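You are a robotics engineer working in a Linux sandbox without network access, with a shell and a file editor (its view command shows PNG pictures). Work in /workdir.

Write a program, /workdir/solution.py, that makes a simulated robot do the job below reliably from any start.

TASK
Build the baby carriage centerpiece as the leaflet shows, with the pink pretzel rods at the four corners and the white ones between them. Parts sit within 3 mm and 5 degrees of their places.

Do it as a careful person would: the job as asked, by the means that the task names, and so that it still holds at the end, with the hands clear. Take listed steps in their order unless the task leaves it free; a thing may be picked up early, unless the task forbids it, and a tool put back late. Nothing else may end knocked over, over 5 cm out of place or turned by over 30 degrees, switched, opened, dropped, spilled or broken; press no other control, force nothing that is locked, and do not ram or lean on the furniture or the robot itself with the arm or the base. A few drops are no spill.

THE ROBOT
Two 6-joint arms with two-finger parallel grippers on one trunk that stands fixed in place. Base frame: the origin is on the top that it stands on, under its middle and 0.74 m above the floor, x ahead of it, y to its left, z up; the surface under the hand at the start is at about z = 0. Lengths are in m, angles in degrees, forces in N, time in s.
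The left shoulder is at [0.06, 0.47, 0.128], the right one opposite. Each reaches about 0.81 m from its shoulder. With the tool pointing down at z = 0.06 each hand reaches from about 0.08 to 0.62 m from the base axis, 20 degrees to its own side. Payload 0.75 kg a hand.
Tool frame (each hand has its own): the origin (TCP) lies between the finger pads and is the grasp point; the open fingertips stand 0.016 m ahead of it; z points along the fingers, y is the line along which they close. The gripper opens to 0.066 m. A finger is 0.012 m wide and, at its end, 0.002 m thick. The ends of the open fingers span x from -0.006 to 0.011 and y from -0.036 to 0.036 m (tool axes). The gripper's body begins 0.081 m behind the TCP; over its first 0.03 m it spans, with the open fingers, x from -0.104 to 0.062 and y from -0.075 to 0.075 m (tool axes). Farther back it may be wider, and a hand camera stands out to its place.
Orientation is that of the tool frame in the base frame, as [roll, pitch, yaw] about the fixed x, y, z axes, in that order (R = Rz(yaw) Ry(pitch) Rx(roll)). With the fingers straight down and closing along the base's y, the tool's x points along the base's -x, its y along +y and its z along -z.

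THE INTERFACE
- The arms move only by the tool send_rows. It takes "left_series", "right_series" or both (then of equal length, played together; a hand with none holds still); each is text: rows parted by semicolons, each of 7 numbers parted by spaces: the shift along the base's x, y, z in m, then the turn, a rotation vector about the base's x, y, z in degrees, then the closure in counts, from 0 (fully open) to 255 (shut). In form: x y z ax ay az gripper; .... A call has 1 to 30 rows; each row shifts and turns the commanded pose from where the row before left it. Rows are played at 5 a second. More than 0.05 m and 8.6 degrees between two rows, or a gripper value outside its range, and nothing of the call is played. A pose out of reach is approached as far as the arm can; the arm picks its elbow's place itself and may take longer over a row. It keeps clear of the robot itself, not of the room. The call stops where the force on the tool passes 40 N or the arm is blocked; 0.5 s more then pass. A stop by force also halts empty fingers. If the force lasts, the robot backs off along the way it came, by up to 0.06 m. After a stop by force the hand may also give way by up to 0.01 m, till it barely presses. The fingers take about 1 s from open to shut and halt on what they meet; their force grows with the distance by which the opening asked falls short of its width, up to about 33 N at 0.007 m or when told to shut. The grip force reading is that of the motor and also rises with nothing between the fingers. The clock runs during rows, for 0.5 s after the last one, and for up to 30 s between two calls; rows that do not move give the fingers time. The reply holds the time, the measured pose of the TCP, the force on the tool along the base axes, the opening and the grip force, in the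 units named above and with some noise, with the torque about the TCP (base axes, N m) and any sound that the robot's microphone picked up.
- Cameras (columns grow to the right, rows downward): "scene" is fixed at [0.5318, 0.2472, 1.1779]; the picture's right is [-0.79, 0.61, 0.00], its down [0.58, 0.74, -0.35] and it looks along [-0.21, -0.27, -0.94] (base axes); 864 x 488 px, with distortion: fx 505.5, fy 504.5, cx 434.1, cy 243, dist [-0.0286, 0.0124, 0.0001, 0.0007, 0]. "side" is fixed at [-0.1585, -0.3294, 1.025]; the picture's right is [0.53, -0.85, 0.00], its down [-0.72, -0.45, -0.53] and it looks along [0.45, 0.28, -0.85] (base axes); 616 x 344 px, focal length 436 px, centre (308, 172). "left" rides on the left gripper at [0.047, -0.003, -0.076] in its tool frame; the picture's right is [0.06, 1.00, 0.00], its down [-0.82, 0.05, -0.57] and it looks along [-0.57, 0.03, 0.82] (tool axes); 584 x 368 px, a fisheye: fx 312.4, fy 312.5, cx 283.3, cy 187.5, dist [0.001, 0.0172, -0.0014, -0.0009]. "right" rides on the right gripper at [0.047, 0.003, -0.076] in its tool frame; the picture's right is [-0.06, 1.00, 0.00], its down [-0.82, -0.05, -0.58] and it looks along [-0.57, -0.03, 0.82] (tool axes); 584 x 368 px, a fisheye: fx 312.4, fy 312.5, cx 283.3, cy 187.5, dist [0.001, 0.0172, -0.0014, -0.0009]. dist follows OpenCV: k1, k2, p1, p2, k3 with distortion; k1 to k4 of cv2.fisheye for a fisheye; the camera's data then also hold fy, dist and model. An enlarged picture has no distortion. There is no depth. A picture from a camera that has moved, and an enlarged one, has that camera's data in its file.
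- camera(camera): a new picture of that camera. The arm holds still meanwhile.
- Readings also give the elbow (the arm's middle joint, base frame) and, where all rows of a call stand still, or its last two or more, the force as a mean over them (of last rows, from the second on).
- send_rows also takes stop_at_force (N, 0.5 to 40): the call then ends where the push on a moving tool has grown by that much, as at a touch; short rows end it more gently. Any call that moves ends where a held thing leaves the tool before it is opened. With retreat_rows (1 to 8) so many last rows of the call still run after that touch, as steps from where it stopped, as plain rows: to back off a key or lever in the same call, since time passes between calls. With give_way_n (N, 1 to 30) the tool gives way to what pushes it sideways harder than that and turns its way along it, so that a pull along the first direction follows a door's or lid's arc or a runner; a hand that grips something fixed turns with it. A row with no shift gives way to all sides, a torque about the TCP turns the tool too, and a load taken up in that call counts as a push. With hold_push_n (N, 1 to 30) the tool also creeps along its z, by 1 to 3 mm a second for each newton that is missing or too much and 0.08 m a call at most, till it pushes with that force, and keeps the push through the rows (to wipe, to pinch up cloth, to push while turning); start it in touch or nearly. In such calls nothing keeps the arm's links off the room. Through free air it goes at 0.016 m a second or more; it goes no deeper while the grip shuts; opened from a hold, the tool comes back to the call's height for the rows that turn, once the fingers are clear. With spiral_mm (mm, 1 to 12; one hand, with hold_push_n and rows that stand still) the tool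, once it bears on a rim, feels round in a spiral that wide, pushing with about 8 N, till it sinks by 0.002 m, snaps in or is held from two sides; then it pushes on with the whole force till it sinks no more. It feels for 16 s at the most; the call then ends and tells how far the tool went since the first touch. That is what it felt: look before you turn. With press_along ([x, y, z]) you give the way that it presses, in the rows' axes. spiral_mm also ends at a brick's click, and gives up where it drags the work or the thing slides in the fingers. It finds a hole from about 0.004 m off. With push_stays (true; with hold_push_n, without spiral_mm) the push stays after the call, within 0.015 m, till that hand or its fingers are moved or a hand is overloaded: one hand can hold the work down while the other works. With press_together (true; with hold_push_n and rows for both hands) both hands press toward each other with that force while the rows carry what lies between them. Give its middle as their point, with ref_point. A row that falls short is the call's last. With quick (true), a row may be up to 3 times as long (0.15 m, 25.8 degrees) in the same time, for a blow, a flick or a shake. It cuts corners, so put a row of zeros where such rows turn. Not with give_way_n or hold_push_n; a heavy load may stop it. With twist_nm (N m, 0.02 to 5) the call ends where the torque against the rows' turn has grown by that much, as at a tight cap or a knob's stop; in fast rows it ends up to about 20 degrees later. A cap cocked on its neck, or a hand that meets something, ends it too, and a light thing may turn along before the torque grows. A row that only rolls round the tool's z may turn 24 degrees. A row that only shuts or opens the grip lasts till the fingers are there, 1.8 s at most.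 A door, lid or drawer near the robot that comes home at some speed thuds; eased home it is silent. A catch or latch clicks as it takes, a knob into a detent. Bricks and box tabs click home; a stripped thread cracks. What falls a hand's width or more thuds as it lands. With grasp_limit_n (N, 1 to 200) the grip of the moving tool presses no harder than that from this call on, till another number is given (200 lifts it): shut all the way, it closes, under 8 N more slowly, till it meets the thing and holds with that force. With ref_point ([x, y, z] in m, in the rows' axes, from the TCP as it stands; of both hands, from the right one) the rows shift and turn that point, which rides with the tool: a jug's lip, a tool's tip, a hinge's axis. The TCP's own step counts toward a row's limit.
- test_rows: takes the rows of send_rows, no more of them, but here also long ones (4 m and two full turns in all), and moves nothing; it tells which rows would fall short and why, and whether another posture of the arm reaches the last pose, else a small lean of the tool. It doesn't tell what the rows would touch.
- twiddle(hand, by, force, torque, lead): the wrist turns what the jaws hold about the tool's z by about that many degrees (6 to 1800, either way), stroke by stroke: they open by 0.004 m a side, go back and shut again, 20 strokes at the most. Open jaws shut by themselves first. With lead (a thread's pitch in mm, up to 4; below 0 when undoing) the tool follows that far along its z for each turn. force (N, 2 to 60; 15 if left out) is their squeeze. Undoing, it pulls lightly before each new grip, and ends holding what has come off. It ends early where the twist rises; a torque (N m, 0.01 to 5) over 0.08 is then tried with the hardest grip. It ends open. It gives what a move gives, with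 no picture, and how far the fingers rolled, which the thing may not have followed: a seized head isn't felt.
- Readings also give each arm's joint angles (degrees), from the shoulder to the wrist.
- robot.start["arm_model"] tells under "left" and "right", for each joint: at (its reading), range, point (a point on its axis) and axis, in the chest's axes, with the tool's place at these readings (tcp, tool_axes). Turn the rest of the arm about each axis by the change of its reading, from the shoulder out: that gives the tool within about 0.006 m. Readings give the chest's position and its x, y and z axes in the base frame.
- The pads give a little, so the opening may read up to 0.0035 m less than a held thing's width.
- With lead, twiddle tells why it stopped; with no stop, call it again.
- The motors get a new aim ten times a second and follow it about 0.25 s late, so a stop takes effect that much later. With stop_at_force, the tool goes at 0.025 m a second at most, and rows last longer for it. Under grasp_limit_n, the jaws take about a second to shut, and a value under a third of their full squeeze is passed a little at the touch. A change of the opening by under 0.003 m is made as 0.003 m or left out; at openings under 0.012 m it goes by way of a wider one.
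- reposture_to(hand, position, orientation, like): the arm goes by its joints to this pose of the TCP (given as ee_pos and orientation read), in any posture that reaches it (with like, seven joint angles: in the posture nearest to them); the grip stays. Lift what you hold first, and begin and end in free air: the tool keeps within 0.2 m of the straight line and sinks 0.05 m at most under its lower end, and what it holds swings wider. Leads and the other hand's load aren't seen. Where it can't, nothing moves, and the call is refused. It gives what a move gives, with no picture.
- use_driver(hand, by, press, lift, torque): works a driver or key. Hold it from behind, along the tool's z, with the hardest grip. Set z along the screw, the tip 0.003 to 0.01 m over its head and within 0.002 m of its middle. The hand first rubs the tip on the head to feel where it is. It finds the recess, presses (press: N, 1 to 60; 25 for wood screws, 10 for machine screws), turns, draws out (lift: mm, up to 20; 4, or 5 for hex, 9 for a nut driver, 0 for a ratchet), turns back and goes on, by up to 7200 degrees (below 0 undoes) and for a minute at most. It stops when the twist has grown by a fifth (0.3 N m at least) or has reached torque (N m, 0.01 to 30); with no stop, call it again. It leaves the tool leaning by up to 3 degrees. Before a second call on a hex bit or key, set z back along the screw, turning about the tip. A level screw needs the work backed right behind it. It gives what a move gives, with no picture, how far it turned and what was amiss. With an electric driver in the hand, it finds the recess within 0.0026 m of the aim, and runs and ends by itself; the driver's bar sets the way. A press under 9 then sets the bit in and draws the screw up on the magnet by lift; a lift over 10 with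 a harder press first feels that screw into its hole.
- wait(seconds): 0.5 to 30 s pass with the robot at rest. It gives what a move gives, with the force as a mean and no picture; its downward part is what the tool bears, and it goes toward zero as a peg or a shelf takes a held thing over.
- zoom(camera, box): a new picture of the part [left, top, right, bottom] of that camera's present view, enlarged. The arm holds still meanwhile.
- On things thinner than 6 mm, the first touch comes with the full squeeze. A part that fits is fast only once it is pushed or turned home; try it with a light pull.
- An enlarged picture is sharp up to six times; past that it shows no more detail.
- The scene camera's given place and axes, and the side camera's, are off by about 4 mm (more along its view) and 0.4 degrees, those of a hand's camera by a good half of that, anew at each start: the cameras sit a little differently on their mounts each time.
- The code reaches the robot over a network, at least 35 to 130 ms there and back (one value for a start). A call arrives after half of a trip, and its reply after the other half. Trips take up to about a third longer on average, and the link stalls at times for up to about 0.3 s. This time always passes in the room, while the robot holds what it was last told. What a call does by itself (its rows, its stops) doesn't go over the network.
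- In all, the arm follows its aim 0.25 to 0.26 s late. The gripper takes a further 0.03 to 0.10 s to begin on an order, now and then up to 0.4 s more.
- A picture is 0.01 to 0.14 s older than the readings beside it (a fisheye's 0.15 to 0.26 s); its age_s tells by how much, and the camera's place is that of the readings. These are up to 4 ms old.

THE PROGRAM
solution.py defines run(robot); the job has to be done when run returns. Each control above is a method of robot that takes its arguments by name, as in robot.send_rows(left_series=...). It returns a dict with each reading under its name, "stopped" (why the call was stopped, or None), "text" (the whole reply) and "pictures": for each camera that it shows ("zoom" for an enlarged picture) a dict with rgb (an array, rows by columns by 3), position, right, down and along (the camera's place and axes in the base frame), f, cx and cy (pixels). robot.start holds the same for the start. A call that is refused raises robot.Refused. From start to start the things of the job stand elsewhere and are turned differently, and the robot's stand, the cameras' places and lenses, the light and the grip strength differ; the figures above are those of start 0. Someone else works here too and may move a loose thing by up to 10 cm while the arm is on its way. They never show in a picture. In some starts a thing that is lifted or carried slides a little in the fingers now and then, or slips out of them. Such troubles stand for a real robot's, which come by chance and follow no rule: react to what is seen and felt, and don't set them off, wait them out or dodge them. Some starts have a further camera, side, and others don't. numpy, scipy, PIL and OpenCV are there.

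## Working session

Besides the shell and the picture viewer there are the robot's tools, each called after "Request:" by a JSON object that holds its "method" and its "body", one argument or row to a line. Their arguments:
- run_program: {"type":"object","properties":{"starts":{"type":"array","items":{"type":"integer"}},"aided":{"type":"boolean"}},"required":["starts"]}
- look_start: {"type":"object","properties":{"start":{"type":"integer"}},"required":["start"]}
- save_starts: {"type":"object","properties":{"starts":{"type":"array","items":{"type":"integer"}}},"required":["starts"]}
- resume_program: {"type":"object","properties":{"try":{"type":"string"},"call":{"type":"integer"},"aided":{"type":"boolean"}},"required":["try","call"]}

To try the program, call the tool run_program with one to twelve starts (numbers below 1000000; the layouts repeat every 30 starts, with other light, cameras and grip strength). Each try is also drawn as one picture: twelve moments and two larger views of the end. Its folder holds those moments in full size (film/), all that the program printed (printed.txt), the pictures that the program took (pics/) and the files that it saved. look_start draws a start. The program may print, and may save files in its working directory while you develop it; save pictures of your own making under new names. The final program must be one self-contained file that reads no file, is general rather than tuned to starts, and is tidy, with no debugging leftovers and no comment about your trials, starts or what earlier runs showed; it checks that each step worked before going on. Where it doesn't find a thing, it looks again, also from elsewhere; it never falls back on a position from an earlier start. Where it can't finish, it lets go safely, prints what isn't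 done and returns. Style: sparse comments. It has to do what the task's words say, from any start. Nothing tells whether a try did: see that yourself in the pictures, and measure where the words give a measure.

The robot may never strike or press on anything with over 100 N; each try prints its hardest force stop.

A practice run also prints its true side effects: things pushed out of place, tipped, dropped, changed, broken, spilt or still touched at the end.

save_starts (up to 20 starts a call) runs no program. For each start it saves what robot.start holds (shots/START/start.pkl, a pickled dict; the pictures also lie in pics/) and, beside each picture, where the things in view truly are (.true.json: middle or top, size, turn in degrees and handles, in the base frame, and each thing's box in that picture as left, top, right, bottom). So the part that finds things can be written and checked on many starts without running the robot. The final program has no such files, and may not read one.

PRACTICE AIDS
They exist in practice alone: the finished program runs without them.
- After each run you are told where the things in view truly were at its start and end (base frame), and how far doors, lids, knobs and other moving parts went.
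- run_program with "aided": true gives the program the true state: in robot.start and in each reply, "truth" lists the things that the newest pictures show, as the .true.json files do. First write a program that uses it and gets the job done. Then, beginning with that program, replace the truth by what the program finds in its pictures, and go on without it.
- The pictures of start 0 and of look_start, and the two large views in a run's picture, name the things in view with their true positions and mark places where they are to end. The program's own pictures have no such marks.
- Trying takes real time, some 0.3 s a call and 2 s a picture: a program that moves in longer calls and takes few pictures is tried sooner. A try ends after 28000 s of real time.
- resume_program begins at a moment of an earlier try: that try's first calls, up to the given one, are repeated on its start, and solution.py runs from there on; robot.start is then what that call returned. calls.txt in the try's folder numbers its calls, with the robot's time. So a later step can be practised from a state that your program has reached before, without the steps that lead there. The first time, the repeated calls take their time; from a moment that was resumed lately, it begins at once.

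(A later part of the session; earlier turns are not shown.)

```bash
cd /workdir && cat src/i_job.py; cat build.sh; cat tmp/devhead.py; cat tmp/x_job.py; cat state.py; cat tmp/fake.py; cat rv.py
```

```text
# ---------------------------------------------------------------- handling the parts

STATION = flat(0.24, 0.0, 45 * DEG)
BACK = shift(z=-0.05)


def stance(side, poses, width, room):
    """The cost of a few tool poses, for their postures and their room."""
    postures = [ik(side, T) for T in poses]
    cost = max(map(posture_cost, postures))
    if cost > 6:
        return np.inf
    hand = hand_balls(width)
    least = min(room.clearance(arm_balls(side, q, hand), 0.01) for q in postures)
    return np.inf if least < 0.0005 else cost + (max(0.007 - least, 0) / 0.004) ** 2


class Plan:
    """A way to take a thing to a seat; placed is the thing's final pose on the seat's base."""

    def __init__(self, cost, arm, thing, grasp, seat, placed):
        self.cost, self.arm, self.thing, self.grasp, self.seat, self.placed = cost, arm, thing, grasp, seat, placed


class Builder(World):
    def base_of(self, seat):
        return self.all_of(seat.base)[0]

    @property
    def chassis(self):
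        return self.all_of(CHASSIS)[0]

    def lift_for(self, thing):
        return 0.045 if thing.root.kind is not PANEL_RACK else 0.04

    def picks(self, arm, thing):
        """The grasps with which an arm can take a thing, each with its cost."""
        if arm.held:
            return [(0.0, Grasp(inv(thing.local), arm.width, 0))] if arm.held is thing else []
        room, up = self.room(arm, [thing], alone=True), shift(z=self.lift_for(thing))
        costs = [stance(arm.side, [thing.T @ g.T, thing.T @ g.T @ BACK, up @ thing.T @ g.T], g.opening, room) for g in thing.kind.grasps]
        return [(g.cost + 0.6 * cost, g) for cost, g in zip(costs, thing.kind.grasps) if cost < np.inf]

    def plan(self, things, seats, picks, moved=np.eye(4)):
        """The cheapest plan for one of the things, were the carriage moved by the given transform."""
        best, known = None, {}
        room = Room([(t.kind, moved @ t.T if t.rides_on(self.chassis) else t.T) for t in self.things if t not in things])
        options = sorted(((cost, arm, t, g) for (arm, t), found in picks.items() for cost, g in found), key=lambda o: o[0])
        for cost, arm, thing, grasp in options:
            if best and cost > best.cost:
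                break
            for seat in seats:
                base = moved @ self.base_of(seat).T
                out = pose(base[:3, :3] @ seat.way * (seat.stroke + 0.018))
                for turned in thing.kind.turns + ([turn(EZ, np.pi)] if thing.kind is DECK else []):
                    T = base @ seat.T @ turned @ grasp.T
                    key = arm.side, (T.round(3) + 0.0).tobytes()
                    if key not in known:
                        known[key] = stance(arm.side, [T, out @ T, T @ BACK], min(grasp.width + 0.008, OPEN), room)
                    if cost + known[key] < (best.cost if best else np.inf):
                        best = Plan(cost + known[key], arm, thing, grasp, seat, seat.T @ turned)
        return best

    def make_way(self, arm, postures):
        """Parks the other arm if it is near any of these postures."""
        other = self.other(arm)
        balls = arm_balls(other.side, other.joints, self.hand(other))
        if any(Room([], balls).clearance(arm_balls(arm.side, q, self.hand(arm)), 0.06) < 0.035 for q in postures):
            self.park(other)

    def go(self, arm, T):
        q = ik(arm.side, T)
        if q is None:
            raise Failed(f'a pose is out of the {arm.side} arm\'s reach')
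        if not self.try_travel(arm, q):
            self.park(self.other(arm))
            self.travel(arm, q)

    def close_in(self, arm, thing, grasp):
        """Steers the open fingers round a thing and shuts them."""
        root = thing.root
        self.make_way(arm, [ik(arm.side, thing.T @ grasp.T @ B) for B in (np.eye(4), BACK)])
        arm.closure = int(round(255 * (1 - grasp.opening / OPEN)))
        self.go(arm, shift(z=0.02) @ thing.T @ grasp.T @ BACK)
        view = self.picture(arm.side)
        if self.see(view, root, with_load=True) is False:
            raise Missing(root)
        for back in (0.045, 0.022):
            arm.settle(thing.T @ grasp.T @ shift(z=-back), 2 * MM, 2)
            view = self.picture(arm.side, self.in_sight(arm.side, [thing]), 0.035)
            seen = [self.see(view, t, with_load=t is not thing) for t in dict.fromkeys((root, thing))]
            trace('close in', thing.kind.name, seen, untwist(inv(thing.T @ grasp.T) @ arm.T) / np.r_[[MM] * 3, [DEG] * 3])
            if seen[-1] is False:
                raise Missing(thing if seen[0] else root)
        arm.settle(thing.T @ grasp.T @ shift(z=-0.012), 1 * MM, 2)
        arm.settle(thing.T @ grasp.T, 1.2 * MM, 2)
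        before = untwist(inv(thing.T @ grasp.T) @ arm.T) / np.r_[[MM] * 3, [DEG] * 3]
        arm.grip(0)
        trace('gripped', thing.kind.name, arm.width / MM, before, untwist(inv(thing.T @ grasp.T) @ arm.T) / np.r_[[MM] * 3, [DEG] * 3])
        if not -0.005 < arm.width - grasp.width < 0.004:
            self.let_go(arm, grasp.opening)
            raise Missing(thing)

    def take(self, arm, thing, grasp):
        root, lift = thing.root, self.lift_for(thing)
        self.close_in(arm, thing, grasp)
        off = untwist(inv(arm.T) @ thing.T @ grasp.T) * (1, 0, 1, 0, 1, 0)
        local = twist(off) @ inv(grasp.T)
        thing.reset(arm, local, moved_cov(spread(1.2, 0.25, 1.2, 0.8, 2, 0.8), inv(local)))
        arm.held = thing
        if root is not thing:
            root.loosen(spread(1, 1, 0, 0, 0, 0.5))
        arm.glide(shift(z=lift) @ arm.T, 0.006, free=False)
        trace('lifted', arm.width / MM)

    def let_go(self, arm, opening):
        arm.grip(opening)
        arm.glide(arm.T @ BACK, 0.008, free=False)

    def watch(self, plan, names, wide):
        """Looks at the held part and its base; returns whether each was found."""
        base, thing, seen = self.base_of(plan.seat), plan.thing, []
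        mouths = apply(base.T @ pose(plan.seat.way * plan.seat.stroke) @ plan.placed, thing.kind.tips)
        for name in names:
            points = np.r_[mouths, apply(thing.T, thing.kind.points if wide else thing.kind.tips)]
            if name == plan.arm.side:
                view = self.picture(name, self.in_sight(name, [base, thing]), 0.008)
            else:
                view = self.picture(name, points, 0.06 if wide else 0.035)
            seen.append([self.see(view, base, with_load=wide), self.see(view, thing)])
        link = self.belief.doubt(base, thing)
        trace('watch', seen, self.misfit(plan) / np.r_[[MM] * 3, [DEG] * 3], np.sqrt(np.diag(link)) / np.r_[[MM] * 3, [DEG] * 3])
        return seen

    def misfit(self, plan):
        """Shift and turn of a thing from its place, in the axes of its base."""
        T = inv(self.base_of(plan.seat).T) @ plan.thing.T
        return np.r_[T[:3, 3] - plan.placed[:3, 3], rotvec(T @ inv(plan.placed))]

    def put(self, plan):
        arm, thing, seat, base = plan.arm, plan.thing, plan.seat, self.base_of(plan.seat)
        observer = self.other(arm)

        def goal(height, aside=np.zeros(3)):
            return base.T @ pose(seat.way * height + aside) @ plan.placed @ inv(thing.local)

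        def height():
            return self.misfit(plan)[:3] @ seat.way

        hover = goal(seat.stroke + 0.016)
        postures = [ik(arm.side, T) for T in (hover, goal(0), goal(0) @ BACK, shift(z=0.04) @ hover)]
        balls = np.concatenate([arm_balls(arm.side, q, self.hand(arm)) for q in postures if q is not None]) + (0, 0, 0, 0.01)
        rest = [t for t in self.things if t is not thing]
        keys = np.concatenate([apply(goal(seat.stroke + h) @ thing.local, thing.kind.tips) for h in (0.002, 0.008)])
        scenery = [(t.kind.shape, t.T) for t in rest] + self.masks(arm, postures[0])
        self.go_look(observer, keys, (0.2, 0.26, 0.32), 42, Room([(t.kind, t.T) for t in rest], balls), scenery,
                     lambda out: 0.5 * (1 - abs(out @ hover[:3, 1])))
        self.go(arm, hover)
        names = observer.side, arm.side
        thing.loosen(moved_cov(spread(1, 0.1, 1, 0.3, 1.5, 0.3), inv(thing.local)))
        for wide in (True, False):
            seen = self.watch(plan, names, wide)
            if not any(found for found, _ in seen):
                raise Missing(base)
            if wide:
                arm.settle(goal(seat.stroke + 0.007), 1.5 * MM, 2)
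        rng = np.random.default_rng(0)
        for peck in range(25):
            aside = np.cross(seat.way, rng.normal(size=3)) * min(peck * 0.04, 0.5) * MM
            arm.settle(goal(seat.stroke + 0.003, aside), 1.0 * MM, 2)
            if peck % 4 == 0:
                self.watch(plan, names[:1], False)
            arm.glide(goal(seat.stroke - 0.0045, aside), 0.003, free=False)
            trace('peck', peck, (self.misfit(plan) - np.r_[seat.way * seat.stroke, 0, 0, 0]) / np.r_[[MM] * 3, [DEG] * 3])
            if height() < seat.stroke - 0.0022:
                break
        else:
            raise Failed(f'the {thing.kind.name} does not go in')
        for _ in range(3):
            arm.glide(goal(-0.002), 0.004, free=False)
            trace('home', self.misfit(plan) / np.r_[[MM] * 3, [DEG] * 3])
            if height() < 0.001:
                break
        arm.held, thing.seat = None, seat
        self.let_go(arm, min(plan.grasp.width + 0.01, OPEN))
        thing.reset(base, plan.placed, spread(0.7, 0.7, 2, 1.5, 1.5, 1.5))
        self.chassis.loosen(spread(1, 1, 0, 0, 0, 0.5))
        self.watch(plan, names, True)

    def stations(self):
        """Poses of the carriage with room to turn, the handiest for both arms first."""
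        room = Room([(t.kind, t.T) for t in self.things if not t.rides_on(self.chassis) and not isinstance(t.parent, Arm)])
        spots = []
        for x in np.arange(0.18, 0.4, 0.01):
            for y in np.arange(-0.12, 0.13, 0.01):
                free = room.clearance(np.array([[x, y, 0.02, 0.107]]), table=False)
                spots.append((np.hypot(x - STATION[0, 3], 2 * (y - STATION[1, 3])) + 6 * max(0.012 - free, 0), x, y))
        chosen = []
        for cost, x, y in sorted(spots):
            if all(np.hypot(x - u, y - v) > 0.035 for _, u, v in chosen) and len(chosen) < 10:
                chosen.append((cost, x, y))
        poses = [(cost + abs(a) * 0.0015, flat(x, y, yaw_of(STATION) + a * DEG + half)) for cost, x, y in chosen
                 for a in (0, 18, -18, 36, -36) for half in (0, np.pi)]
        return [T for _, T in sorted(poses, key=lambda p: p[0] + 0.005 * gap(p[1], self.chassis.T)[1])]

    def tracks(self, goal):
        """Free ways on the table from the carriage's pose to another."""
        carriage, start = [t for t in self.things if t.rides_on(self.chassis)], self.chassis.T
        room = Room([(t.kind, t.T) for t in self.things if t not in carriage and not isinstance(t.parent, Arm)])
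        body = np.concatenate([carried(t.kind, inv(start) @ t.T) for t in carriage])
        need = min(0.006, room.clearance(np.c_[apply(start, body[:, :3]), body[:, 3]], table=False) - 0.001)
        way, short = goal[:2, 3] - start[:2, 3], wrap(yaw_of(goal) - yaw_of(start))
        s = np.linspace(0, 1, int((np.linalg.norm(way) + 0.1 * abs(short)) / 0.007) + 3)
        early, late = np.clip(2 * s, 0, 1), np.clip(2 * s - 1, 0, 1)
        for angle in (short, short - np.sign(short) * 2 * np.pi)[:2 if abs(short) > 2.4 else 1]:
            for gone, turned in ((s, s), (early, late), (late, early)):
                track = [flat(*(start[:2, 3] + g * way), yaw_of(start) + t * angle) for g, t in zip(gone, turned)]
                if all(room.clearance(np.c_[apply(T, body[:, :3]), body[:, 3]], table=False) > need for T in track):
                    yield track

    def shove_plan(self, goal):
        """An arm, a part of the carriage, a grasp and a track by which to slide the carriage to a pose."""
        chassis = self.chassis
        carriage = [t for t in self.things if t.rides_on(chassis)]
        handles = [t for t in carriage if t.kind in (CHASSIS, LONG_PANEL, DECK, HOOD)]
        outside = Room([(t.kind, t.T) for t in self.things if t not in carriage and not isinstance(t.parent, Arm)])
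        for track in self.tracks(goal):
            best = (np.inf,)
            for arm in [a for a in self.arms.values() if not a.held]:
                for thing in handles:
                    room = self.room(arm, [thing], alone=True)
                    for grasp in thing.kind.grasps:
                        held = inv(chassis.T) @ thing.T @ grasp.T
                        postures = [ik(arm.side, T @ held) for T in track]
                        cost = 2 * grasp.cost + max(map(posture_cost, postures))
                        if cost < best[0] and np.abs(np.diff(postures, axis=0)).max() < 1:
                            cost += stance(arm.side, [track[0] @ held, track[0] @ held @ BACK], grasp.opening, room)
                            cost += stance(arm.side, [T @ held for T in track[::3]] + [goal @ held @ BACK], grasp.opening, outside)
                            if cost < best[0]:
                                best = cost, arm, thing, grasp, track
            if best[0] < 8:
                return best[1:]

    def shove(self, arm, thing, grasp, track):
        chassis = self.chassis
        self.park(self.other(arm))
        self.close_in(arm, thing, grasp)
        held, drift = inv(chassis.T) @ arm.T, chassis.T @ inv(track[0])
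        path = [ik(arm.side, shift(z=0.001) @ blend(drift @ T, T, s) @ held) for T, s in zip(track, np.linspace(0, 1, len(track)))]
        if all(q is not None for q in path):
            arm.follow(path, free=False)
        T = arm.T @ inv(held)
        chassis.reset(None, flat(T[0, 3], T[1, 3], yaw_of(T)), spread(4, 4, 0.1, 0.05, 0.05, 4))
        self.let_go(arm, grasp.opening)
        arm.glide(shift(z=0.03) @ arm.T)
        if not self.see(self.picture(arm.side), chassis, with_load=True):
            raise Missing(chassis)
        trace('shoved', untwist(inv(track[-1]) @ chassis.T) / np.r_[[MM] * 3, [DEG] * 3])

    def free(self, seats):
        return [s for s in seats if not any(t.seat is s for t in self.things)]

    def loose(self, kind):
        return [t for t in self.all_of(kind) if not t.seat]

    def reposition(self, steps, urgent):
        """Slides the carriage to where the arms best reach the free seats of these steps; returns whether it did."""
        jobs = []
        for kind, seats in steps:
            things = self.loose(kind)
            picks = {(arm, t): self.picks(arm, t) for arm in self.arms.values() for t in things}
            picks = dict([min(picks.items(), key=lambda p: min([c for c, _ in p[1]], default=9))] if picks else [])
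            ease = min([c for found in picks.values() for c, _ in found], default=None)
            jobs += [(things, seat, picks, ease) for seat in self.free(seats) if ease is not None]

        def costs(T):
            plans = [(self.plan(things, [seat], picks, T @ inv(self.chassis.T)), ease) for things, seat, picks, ease in jobs]
            found = [min(p.cost - ease, 8) if p else 8 for p, ease in plans]
            return sorted(found)[:2] if steps[0][0] is WHEEL else found

        now, options = costs(self.chassis.T), []
        if not jobs or max(now) < 3 and not urgent:
            return False
        for T in self.stations()[:70]:
            there = costs(T)
            if sum(there) < sum(now) - 1.5:
                options.append((sum(there) + 0.02 * len(options), T))
                if max(there) < 2 and self.shove_plan(T):
                    break
        for _, T in sorted(options, key=lambda o: o[0]):
            shove = self.shove_plan(T)
            if shove:
                trace('shove', T[:2, 3], yaw_of(T) / DEG, shove[0].side, shove[1].kind.name, np.array(now), np.array(costs(T)))
                self.shove(*shove)
                return True
        return False

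    def fit_part(self, steps, fresh):
        """Takes one part of the first of these steps to its seat."""
        kind, seats = steps[0]

        def best_plan():
            things = self.loose(kind)
            return self.plan(things, self.free(seats), {(arm, t): self.picks(arm, t) for arm in self.arms.values() for t in things})

        plan = best_plan()
        if (fresh or not plan or plan.cost > 4) and self.reposition(steps, not plan):
            plan = best_plan()
        if not plan:
            raise Failed(f'no way to fit a {kind.name}')
        trace('plan', kind.name, plan.arm.side, float(plan.cost), plan.seat.T[:3, 3] / MM, 'tilt', float(np.arccos(-plan.grasp.T[2, 2]) / DEG))
        if not plan.arm.held:
            self.take(plan.arm, plan.thing, plan.grasp)
        self.put(plan)

    def build(self):
        for arm in self.arms.values():
            self.calibrate_mount(arm)
        self.survey()
        for stage in STAGES:
            fresh, troubles = True, 0
            while steps := [(kind, seats) for kind, seats in stage if self.free(seats)]:
                try:
                    self.fit_part(steps, fresh)
                    fresh = False
                except Missing as trouble:
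                    trace('trouble', str(trouble))
                    troubles += 1
                    if troubles > 2:
                        raise
                    self.refind(trouble.thing.root)
                    fresh = True
#!/bin/bash
# ./build.sh [experiment file]: dev build; ./build.sh final: clean build
cd /workdir
if [ "$1" = final ]; then python3 finalize.py; else cat src/*.py tmp/devhead.py $1 > solution.py; fi
python3 -c "import ast;ast.parse(open('/workdir/solution.py').read())" && wc -l solution.py


# ================= development only
import pickle, time, os
LOG = []; OUT = open('trace.txt', 'w', buffering=1)
class Spy:
    def __init__(s, robot): s.robot, s.start, s.Refused, s.n, s.clock = robot, robot.start, robot.Refused, 0, 0
    def __getattr__(s, name):
        def call(**kw):
            s.n += 1
            r = getattr(s.robot, name)(**kw)
            s.clock = r.get('clock', s.clock)
            LOG.append(('call', s.n, name, kw, {k: v for k, v in r.items() if k != 'pictures'}))
            if r.get('stopped'): print(s.n, 'STOPPED', r['stopped'][:90], file=OUT)
            return r
        return call
SPY = [None]; WORLD = [None]
def trace(what, *a):
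    n = SPY[0].n
    if what in ('fit', 'locate'):
        view, thing, fit, shape, others, blur = a
        w = WORLD[0]
        LOG.append((what, n, dict(cam=view.name, camT=view.T.copy(), kind=getattr(thing, 'kind', thing).name, idx=w.things.index(thing) if what == 'fit' else -1,
            prior=thing.T.copy() if what == 'fit' else None, T=fit.T, support=fit.support, count=fit.count, blur=blur, info=getattr(fit, 'info', None), pull=getattr(fit, 'pull', None),
            things=[(t.kind.name, t.T.astype(np.float32)) for t in w.things],
            arms={k: (x.q.copy(), x.offset.copy(), x.width, x.camera.local.copy()) for k, x in w.arms.items()})))
    elif what == 'log':
        LOG.append((a[0], n, a[1:]))
    else:
        with np.printoptions(precision=2, suppress=True, linewidth=200):
            print(n, f'{SPY[0].clock:.0f}s', what, *[round(x, 2) if isinstance(x, float) else x for x in a], file=OUT)
_init = World.__init__
def _init2(self, robot):
    WORLD[0] = self; _init(self, robot)
World.__init__ = _init2
_read = Arm.read
def _read2(self, reply):
    before = self.q.copy(); _read(self, reply)
    LOG.append(('arm', SPY[0].n, self.side, before, self.q.copy(), None if self.aim is None else self.aim.copy(), self.held.kind.name if self.held else None))
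Arm.read = _read2
def run(robot):
    SPY[0] = Spy(robot); t0 = time.time()
    try: main(SPY[0])
    finally:
        pickle.dump(LOG, open('log.pkl', 'wb')); print(f'real {time.time()-t0:.0f}s cpu {time.process_time():.0f}s calls {SPY[0].n}')
def main(robot):
    w = Builder(robot)
    try: w.build()
    except Failed as e: print('FAILED', e)
from rv import *
class Fake:
    class Refused(Exception): pass
    def __init__(s,n): s.start=pickle.load(open(f'shots/{n}/start.pkl','rb'))
def state(run,n=10**9,L=None):
    L=L or load(run);w=Builder(Fake(int(run.split('start')[1])%20))
    f=[e for e in L if e[0] in('fit','locate') and e[1]<=n][-1][2]
    for nm,T in f['things']:
        T=T.astype(float);u,_,vt=np.linalg.svd(T[:3,:3]);T[:3,:3]=u@vt
        w.add(KINDS[nm],None,T,ON_TABLE)
    seats=[(k,s) for st in STAGES for k,ss in st for s in ss]
    for t in w.things:
        for k,s in seats:
            if k is t.kind and gap((w.base_of(s).T@s.T),t.T)[0]<0.008: t.seat=s;t.attach(w.base_of(s))
        for rack,st in STOCK.items():
            for b in w.all_of(rack):
                if t is not b and any(gap(b.T@S,t.T)[0]<0.008 for _,S in st) and t.kind not in STOCK: t.attach(b)
    for s,a in f['arms'].items(): w.arms[s].offset,w.arms[s].width=a[1],a[2]
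    for e in L:
        if e[0]=='arm' and e[1]<=n: w.arms[e[2]].q=e[4]
    return w
from dev import *
import time
from t_search import truth
class Fake:
    class Refused(Exception): pass
    def __init__(s,n): s.start=pickle.load(open(f'shots/{n}/start.pkl','rb'))
def world(n):
    w=Builder(Fake(n));tr=truth(n)
    for k,T in tr.items():
        if k is HANDLE: T=T@pose(-apply(k.rests[0],k.middle)*(1,1,0))@k.rests[0]
        t=w.add(k,None,T,ON_TABLE)
        for p,S in STOCK.get(k,()): w.add(p,t,S,ON_TABLE)
    for t in w.all_of(WHITE_ROD)[::2]: t.kind=PINK_ROD
    for a in w.arms.values(): a.q=PARKED.copy()
    return w
if __name__=='__main__':
  for n in map(int,sys.argv[1:]):
    w=world(n);t0=time.time();o=[]
    if len(w.things)<23: print(n,'incomplete',[t.kind.name for t in w.things if not t.parent]);continue
    def shove(arm,thing,grasp,track): o.append(f'<{arm.side[0]} {thing.kind.name[:4]} {track[-1][0,3]:.2f},{track[-1][1,3]:.2f},{yaw_of(track[-1])/DEG:.0f}>');w.chassis.local=track[-1]
    def put(p): o.append(f'{p.thing.kind.name[0]}{p.arm.side[0]}{p.cost:.1f}');p.thing.reset(w.base_of(p.seat),p.placed,ON_TABLE);p.thing.seat=p.seat
    w.shove,w.put,w.take,w.survey,w.calibrate_mount=shove,put,lambda *a:0,lambda:0,lambda a:0
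    try: w.build()
    except Failed as e: o.append('FAILED '+str(e))
    print(n,f'{time.time()-t0:.0f}s',*o)
"""./py rv.py RUN n1 n2 ... [s=scale c=cols]: overlays of the fits made on those pictures"""
from dev import *
KINDS={k.name:k for k in globals().values() if isinstance(k,Kind)}
def load(run): return pickle.load(open(f'runs/{run}/log.pkl','rb'))
def picn(run,L,n):
    fs=sorted((f for f in glob.glob(f'runs/{run}/pics/*.png') if not os.path.basename(f).startswith('000')),key=lambda f:int(os.path.basename(f).split('_')[0]))
    ns=[e[1] for e in L if e[0]=='call' and e[2] in('camera','zoom')]
    return lv(fs[len(fs)-len(ns)+ns.index(n)])
def overlay(run,L,n,size=584,raw=False):
    n=max(e[1] for e in L if e[0]=='call' and e[2] in('camera','zoom') and e[1]<=n)
    v=picn(run,L,n);fs=[e[2] for e in L if e[0] in('fit','locate') and e[1]==n];sc=size/v.size[0]
    im=cv2.resize(v.rgb[:,:,::-1].copy(),None,fx=sc,fy=sc,interpolation=cv2.INTER_AREA if sc<1 else cv2.INTER_CUBIC);txt=f'{n}'
    for k,f in enumerate(fs):
        v.T=f['camT'];col=[(255,0,0),(0,200,0),(0,0,255),(255,0,255),(0,255,255)][k%5]
        txt+=f" {f['kind'][:7]} {f['support']:.2f}/{f['count']}"
        if raw: continue
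        oth=[(KINDS[nm].shape,T.astype(float)) for j,(nm,T) in enumerate(f['things']) if j!=f['idx']]+[(hand_mask(a[2]),fk(s,a[0]+a[1])) for s,a in f['arms'].items()]
        for p in Edges(KINDS[f['kind']].shape,f['T'],v,oth,step=5/sc).uv: cv2.circle(im,tuple(int(x) for x in((p+.5)*sc-.5)*16),14,col,-1,cv2.LINE_AA,4)
    cv2.putText(im,txt,(3,14),0,.45,(0,0,0),3);cv2.putText(im,txt,(3,14),0,.45,(0,255,255),1)
    return im
def tile(ims,cols,path='tmp/a.png'):
    h=max(i.shape[0] for i in ims);w=max(i.shape[1] for i in ims);rows=[]
    for r in range(0,len(ims),cols):
        h=max(i.shape[0] for i in ims[r:r+cols]);row=np.zeros((h,w*min(cols,len(ims)),3),np.uint8)
        for k,i in enumerate(ims[r:r+cols]): row[:i.shape[0],k*w:k*w+i.shape[1]]=i
        rows.append(row)
    cv2.imwrite(path,np.vstack(rows))
if __name__=='__main__':
    if os.path.exists('tmp/a.png'): os.remove('tmp/a.png')
    o=dict(a.split('=') for a in sys.argv[1:] if '=' in a);ims=[]
    for a in sys.argv[1:]:
        if 'start' in a: run=a;L=load(run)
        elif '=' not in a: ims.append(overlay(run,L,int(a),int(o.get('s',500)),'raw' in o))
    tile(ims,int(o.get('c',3)))
```

View /workdir/start0/pics/000_scene.png

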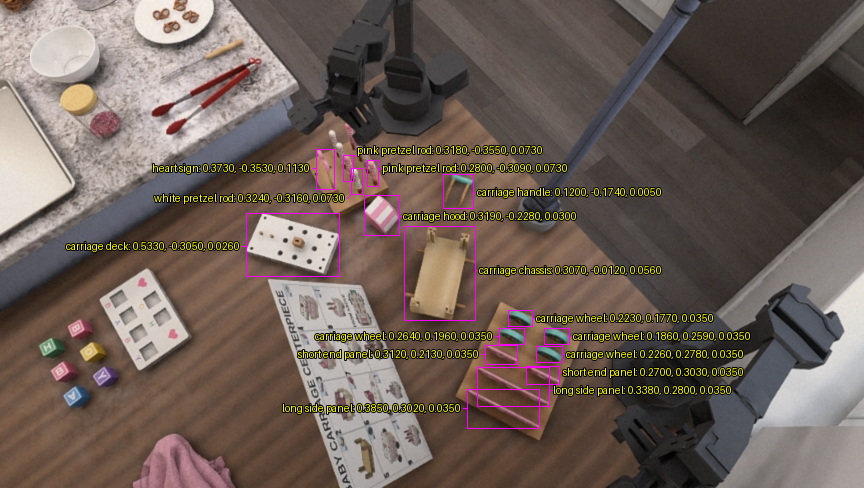

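```bash
cd /workdir && ls runs && ls runs/013_start11 | head && cat runs/013_start17/trace.txt | cut -c1-220 | head -120
```

```text
002_start0
003_start0
004_start0
004_start1
004_start2
005_start0
006_start0
007_start1
007_start13
007_start6
008_start2
008_start3
009_start3
010_start2
011_start3
012_start3
012_start4
012_start5
013_start1
013_start11
013_start15
013_start17
013_start2
013_start9
calls.txt
film
film.png
log.pkl
pics
printed.txt
solution.py
trace.txt
6 11s survey scene chassis 0.87
7 11s survey scene panel rack 0.83
8 11s survey scene rod rack 0.71
8 11s redness [0.   0.28 0.   0.   0.26 0.   0.3  0.16]
9 11s survey scene deck 0.94
10 11s survey scene leaflet 0.99
11 11s survey scene hood 0.86
12 11s survey scene handle 0.8
12 11s shove [ 0.25 -0.  ] -135.0 left chassis [0.44 0.11 8.   0.  ] [0.44 0.   0.11 0.  ]
18 95s close in chassis [True] [  0.67   0.67 -45.36   0.15   0.25  -0.16]
21 99s close in chassis [True] [ -0.25   0.24 -24.03   0.1    0.17  -0.  ]
25 106s gripped chassis 17.7 [ 0.    0.11 -0.65 -0.08 -0.01  0.07] [ 0.65 -0.78 -0.68  0.12  0.23  0.06]
31 123s shoved [-1.73  1.95 -0.    0.   -0.01  0.86]
31 123s plan long panel left 0.0 [  0. -39.  45.] tilt 0.0
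36 134s close in long panel [True, True] [ -0.45  -0.47 -43.9    0.02   0.08   0.08]
38 136s close in long panel [True, True] [ -1.09  -0.05 -21.04  -0.     0.26   0.18]
42 144s gripped long panel 2.8 [-0.31 -0.28 -0.29 -0.    0.18  0.22] [-0.09  0.26 -0.47 -0.12 -0.03 -0.03]
43 147s lifted 2.8
43 147s vantage right [ 0.07 -0.25  0.18] hidden 0.0 score 0.72
47 160s watch [[True, True], [True, True]] [-3.47  1.22 72.01 -0.18  0.38  0.4 ] [0.27 0.31 0.26 0.3  0.14 0.08]
50 163s watch [[True, True], [True, True]] [-0.19 -0.67 62.26 -0.03  0.07  0.09] [0.17 0.2  0.19 0.18 0.08 0.06]
53 167s watch [[True, True]] [ 0.12 -1.03 57.67 -0.12 -0.03  0.15] [0.12 0.21 0.17 0.14 0.07 0.06]
54 171s peck 0 [-0.59  0.   -3.86  0.18  0.11  0.  ]
55 175s home [ 0.03 -0.02  0.26  0.09  0.02  0.12]
59 180s watch [[True, True], [True, True]] [-0.17  0.03  0.4  -0.23 -0.18  0.1 ] [0.4  0.19 0.14 0.2  0.13 0.07]
59 180s plan long panel left 0.44 [ 0. 39. 45.] tilt 30.0
63 190s close in long panel [True, True] [ -1.29  -0.66 -44.16   0.17   0.94   0.05]
65 193s close in long panel [True, True] [ -1.05  -0.99 -21.47  -0.39   0.31  -0.06]
70 202s gripped long panel 2.8 [-0.62 -0.06 -0.38 -0.01  0.11  0.04] [-0.64  0.04 -0.48 -0.02  0.14  0.06]
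71 205s lifted 2.8
71 205s vantage right [ 0.02 -0.2   0.18] hidden 0.0 score -0.28
75 213s watch [[True, True], [True, True]] [ 0.13  0.33 71.1   0.19  1.06  0.47] [0.26 0.25 0.27 0.25 0.18 0.09]
78 216s watch [[True, True], [True, True]] [-0.54  0.02 62.08  0.23  0.05  0.12] [0.18 0.15 0.18 0.14 0.11 0.06]
81 221s watch [[True, True]] [-0.2  -0.85 56.09 -0.39  0.05 -0.04] [0.13 0.17 0.21 0.11 0.09 0.06]
82 223s peck 0 [-0.22  0.63 -3.19  0.15  0.05 -0.04]
83 227s home [ 0.12  0.74 -0.25  0.1   0.03  0.11]
87 232s watch [[True, True], [True, True]] [ 0.4   0.1  -0.    0.19 -0.57  0.19] [0.54 0.19 0.17 0.2  0.17 0.06]
87 232s plan end panel left 0.0 [-86.   0.  45.] tilt 0.0
92 248s close in end panel [True, True] [  0.58   1.29 -44.34   0.62  -0.43  -0.49]
94 251s close in end panel [True, True] [ -0.9    1.72 -21.48   0.2    0.05  -0.04]
98 258s gripped end panel 2.8 [ 0.26 -0.77  0.04  0.13  0.03 -0.01] [-0.43 -0.6   0.03  0.12  0.04 -0.08]
99 261s lifted 2.8
99 261s vantage right [-0.13 -0.23  0.18] hidden 0.0 score 0.69
104 277s watch [[True, True], [True, True]] [ 0.78 -1.59 71.2  -0.32  0.04  0.19] [0.15 0.22 0.22 0.2  0.17 0.12]
107 280s watch [[True, True], [True, True]] [ 0.75  0.13 61.95  0.01  0.11  0.22] [0.09 0.15 0.14 0.14 0.11 0.09]
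110 284s watch [[True, True]] [ 0.11 -0.67 56.78 -0.05  0.01  0.05] [0.1  0.2  0.15 0.12 0.1  0.09]
111 287s peck 0 [-0.03  0.72 -3.59  0.11  0.02 -0.01]
112 291s home [ 0.22  0.7  -0.14  0.21 -0.14 -0.11]
116 296s watch [[True, True], [True, True]] [-0.08  0.44  0.17 -0.13  0.71  0.  ] [0.3  0.17 0.13 0.17 0.24 0.18]
116 296s plan end panel left 0.11 [86.  0. 45.] tilt 15.0
120 306s close in end panel [True, True] [ -1.69  -0.33 -45.19   0.75   0.11   0.23]
122 310s close in end panel [True, True] [ -1.7    0.39 -22.14   0.15   0.04   0.1 ]
126 317s gripped end panel 2.8 [-0.15  0.24 -0.44 -0.03 -0.1   0.2 ] [-0.02 -0.22 -0.57  0.11 -0.03  0.23]
127 320s lifted 2.8
127 320s vantage right [-0.06 -0.21  0.15] hidden 0.0 score 0.44
132 334s watch [[True, True], [True, True]] [-0.32 -2.13 71.49 -0.76  0.45  0.28] [0.16 0.17 0.21 0.2  0.19 0.13]
135 337s watch [[True, True], [True, True]] [-0.32 -0.41 61.48 -0.03 -0.05 -0.21] [0.11 0.12 0.16 0.13 0.12 0.09]
138 343s watch [[True, True]] [-0.48  0.11 59.04  0.2   0.03  0.09] [0.12 0.18 0.16 0.11 0.1  0.09]
139 345s peck 0 [-0.13 -1.19 -5.68 -0.19 -0.01 -0.08]
140 350s home [-0.2   0.91  0.28  0.26 -0.07 -0.13]
144 354s watch [[True, True], [True, True]] [-0.    0.02  0.22  0.02  0.36 -0.13] [0.34 0.16 0.14 0.16 0.27 0.21]
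144 354s plan deck right 0.0 [  0.   0. 100.] tilt 0.0
151 380s close in deck [True] [  1.05  -1.26 -45.36   0.06  -0.05   0.03]
154 384s close in deck [True] [  1.17   0.68 -22.53  -0.08   0.15  -0.11]
159 393s gripped deck 21.4 [ 0.48  0.35 -1.66 -0.11  0.26 -0.04] [-0.01 -0.19 -1.67  0.03  0.05 -0.07]
160 396s lifted 21.4
160 396s vantage left [0.   0.26 0.18] hidden 0.0 score 0.73
164 408s watch [[True, True], [None, True]] [-0.48  2.03 27.22  0.08 -0.17 -0.07] [0.36 0.44 0.49 0.15 0.15 0.13]
168 413s watch [[True, True], [None, True]] [ 0.86 -0.55 17.33  0.02 -0.18  0.06] [0.25 0.29 0.36 0.1  0.1  0.08]
170 416s watch [[True, True]] [ 0.02  0.08 15.27 -0.16  0.05 -0.04] [0.18 0.21 0.25 0.09 0.08 0.06]
171 418s peck 0 [ 1.5  -0.13 -5.19  0.05 -0.15 -0.07]
172 420s home [ 0.5  -0.14 -0.29  0.12 -0.1  -0.03]
176 425s watch [[True, True], [True, True]] [-0.31 -0.   -0.04  0.04 -0.01 -0.07] [0.08 0.09 0.11 0.13 0.08 0.07]
176 425s shove [0.23 0.04] -135.0 left deck [1.91 8.  ] [1.02 1.82]
183 449s close in deck [True, True] [  0.68   1.29 -44.22  -0.02   0.15  -0.06]
185 451s close in deck [True, True] [  0.55  -0.64 -22.22  -0.19   0.11  -0.13]
189 459s gripped deck 21.4 [-0.62  0.29 -0.38 -0.01 -0.05 -0.18] [-0.57  0.09 -0.49  0.01 -0.06 -0.17]
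194 469s shoved [ 0.49  1.69  0.    0.    0.01 -0.38]
194 469s plan wheel left 0.7 [ 56. -56.  30.] tilt 45.0
198 478s close in wheel [True, True] [  0.72  -0.92 -43.75  -0.25  -0.51   0.07]
200 480s close in wheel [True, True] [ -0.3   -0.71 -21.08  -0.12  -0.16  -0.05]
204 488s gripped wheel 54.1 [-0.34  0.14 -0.46 -0.04 -0.14 -0.03] [-0.43  0.07 -0.56 -0.09 -0.21 -0.1 ]
205 491s lifted 54.1
205 491s vantage right [-0.07 -0.25  0.18] hidden 0.0 score 0.88
211 516s watch [[True, True], [True, True]] [  0.9  -39.47   1.19  -0.69  -0.35  -0.15] [0.16 0.12 0.18 0.16 0.84 0.18]
214 519s watch [[True, True], [True, True]] [  1.06 -29.69   0.36  -0.19  -0.07  -0.18] [0.12 0.09 0.13 0.1  0.82 0.12]
217 523s watch [[True, True]] [  1.6  -24.17   1.86   0.44  -0.41   0.18] [0.26 0.16 0.24 0.09 0.81 0.12]
218 526s peck 0 [ 0.43  2.56 -0.33 -0.03  0.15 -0.2 ]
219 529s home [ 0.75  1.8   0.68 -0.08  0.02 -0.39]
223 533s watch [[True, True], [True, True]] [-0.05 -0.39 -0.64  0.03  0.09  0.13] [0.12 0.1  0.16 0.21 1.45 0.25]
223 533s plan wheel left 2.0 [-56. -56.  30.] tilt 45.0
230 555s close in wheel [True, True] [ -3.77   0.08 -44.86  -0.04   3.56   0.32]
233 559s close in wheel [True, True] [ -1.35   0.45 -22.36  -0.87   0.69   0.3 ]
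238 569s gripped wheel 54.1 [-0.29  0.37 -0.83  0.12 -0.16  0.15] [ 0.38  0.39 -0.85  0.05  0.04  0.34]
239 572s lifted 54.1
239 572s vantage right [-0.1  -0.18  0.25] hidden 0.0 score 1.04
246 599s watch [[True, True], [True, True]] [  2.52 -38.66   0.78  -4.62  -0.92   0.3 ] [0.19 0.17 0.16 0.19 0.75 0.23]
250 604s watch [[True, True], [True, True]] [  1.64 -28.93   0.85   0.17  -0.14  -0.62] [0.14 0.12 0.13 0.12 0.73 0.13]
253 609s watch [[True, True]] [  0.74 -24.88   0.15  -0.22  -0.05  -0.  ] [0.25 0.1  0.24 0.1  0.73 0.11]
254 612s peck 0 [ 0.27  2.78 -1.07 -0.24  0.2  -0.15]
255 614s home [ 0.09  1.08 -0.12 -0.05 -0.08  0.03]
259 619s watch [[True, None], [True, True]] [ 0.19 -1.03  0.19  0.43  0.02 -0.26] [0.11 0.33 0.17 0.6  1.42 0.71]
259 619s shove [0.32 0.02] 63.0 left deck [8 8] [0.99 1.04]
266 647s close in deck [True, True] [  0.75  -0.13 -44.89  -0.06   0.16   0.07]
268 649s close in deck [True, True] [ -0.3   -0.53 -21.19   0.03  -0.14   0.15]
272 657s gripped deck 21.4 [ 0.46  0.18  0.84 -0.06 -0.    0.18] [ 0.18 -0.11  0.74  0.05 -0.08  0.17]
278 677s shoved [-0.21 -0.32 -0.    0.    0.01  1.51]
278 677s plan wheel left 0.67 [-56.  56.  30.] tilt 45.0
284 690s close in wheel [True, True] [ -0.56  -1.19 -45.79   0.01  -0.44  -0.01]
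286 693s close in wheel [True, True] [  0.45  -0.99 -22.36  -0.03  -0.2    0.21]
291 702s gripped wheel 54.1 [ 0.22 -0.47 -0.44  0.04  0.02  0.05] [ 0.13 -0.47 -0.37  0.1  -0.04  0.05]
292 705s lifted 54.1
292 705s vantage right [-0.07 -0.25  0.18] hidden 0.0 score 0.69
298 723s watch [[True, True], [True, False]] [-0.52 41.96  1.88  0.47  1.21  0.02] [0.31 0.23 0.35 0.24 0.87 0.24]
301 726s watch [[True, True], [True, False]] [ 0.15 30.48 -0.23 -0.31  0.    0.05] [0.29 0.15 0.29 0.14 0.86 0.16]
304 730s watch [[True, True]] [-1.47 25.12  0.41 -0.03 -0.08 -0.29] [0.4  0.09 0.35 0.11 0.86 0.13]
305 733s peck 0 [ 0.02 -3.68  0.01  0.13 -0.14  0.04]
306 736s home [-1.56 -1.46  0.22  0.04  0.32  0.19]
310 740s watch [[True, True], [True, True]] [-0.04  0.41 -0.29  0.04  0.09  0.51] [0.13 0.1  0.17 0.19 1.46 0.22]
310 740s plan wheel left 0.7 [56. 56. 30.] tilt 45.0
```

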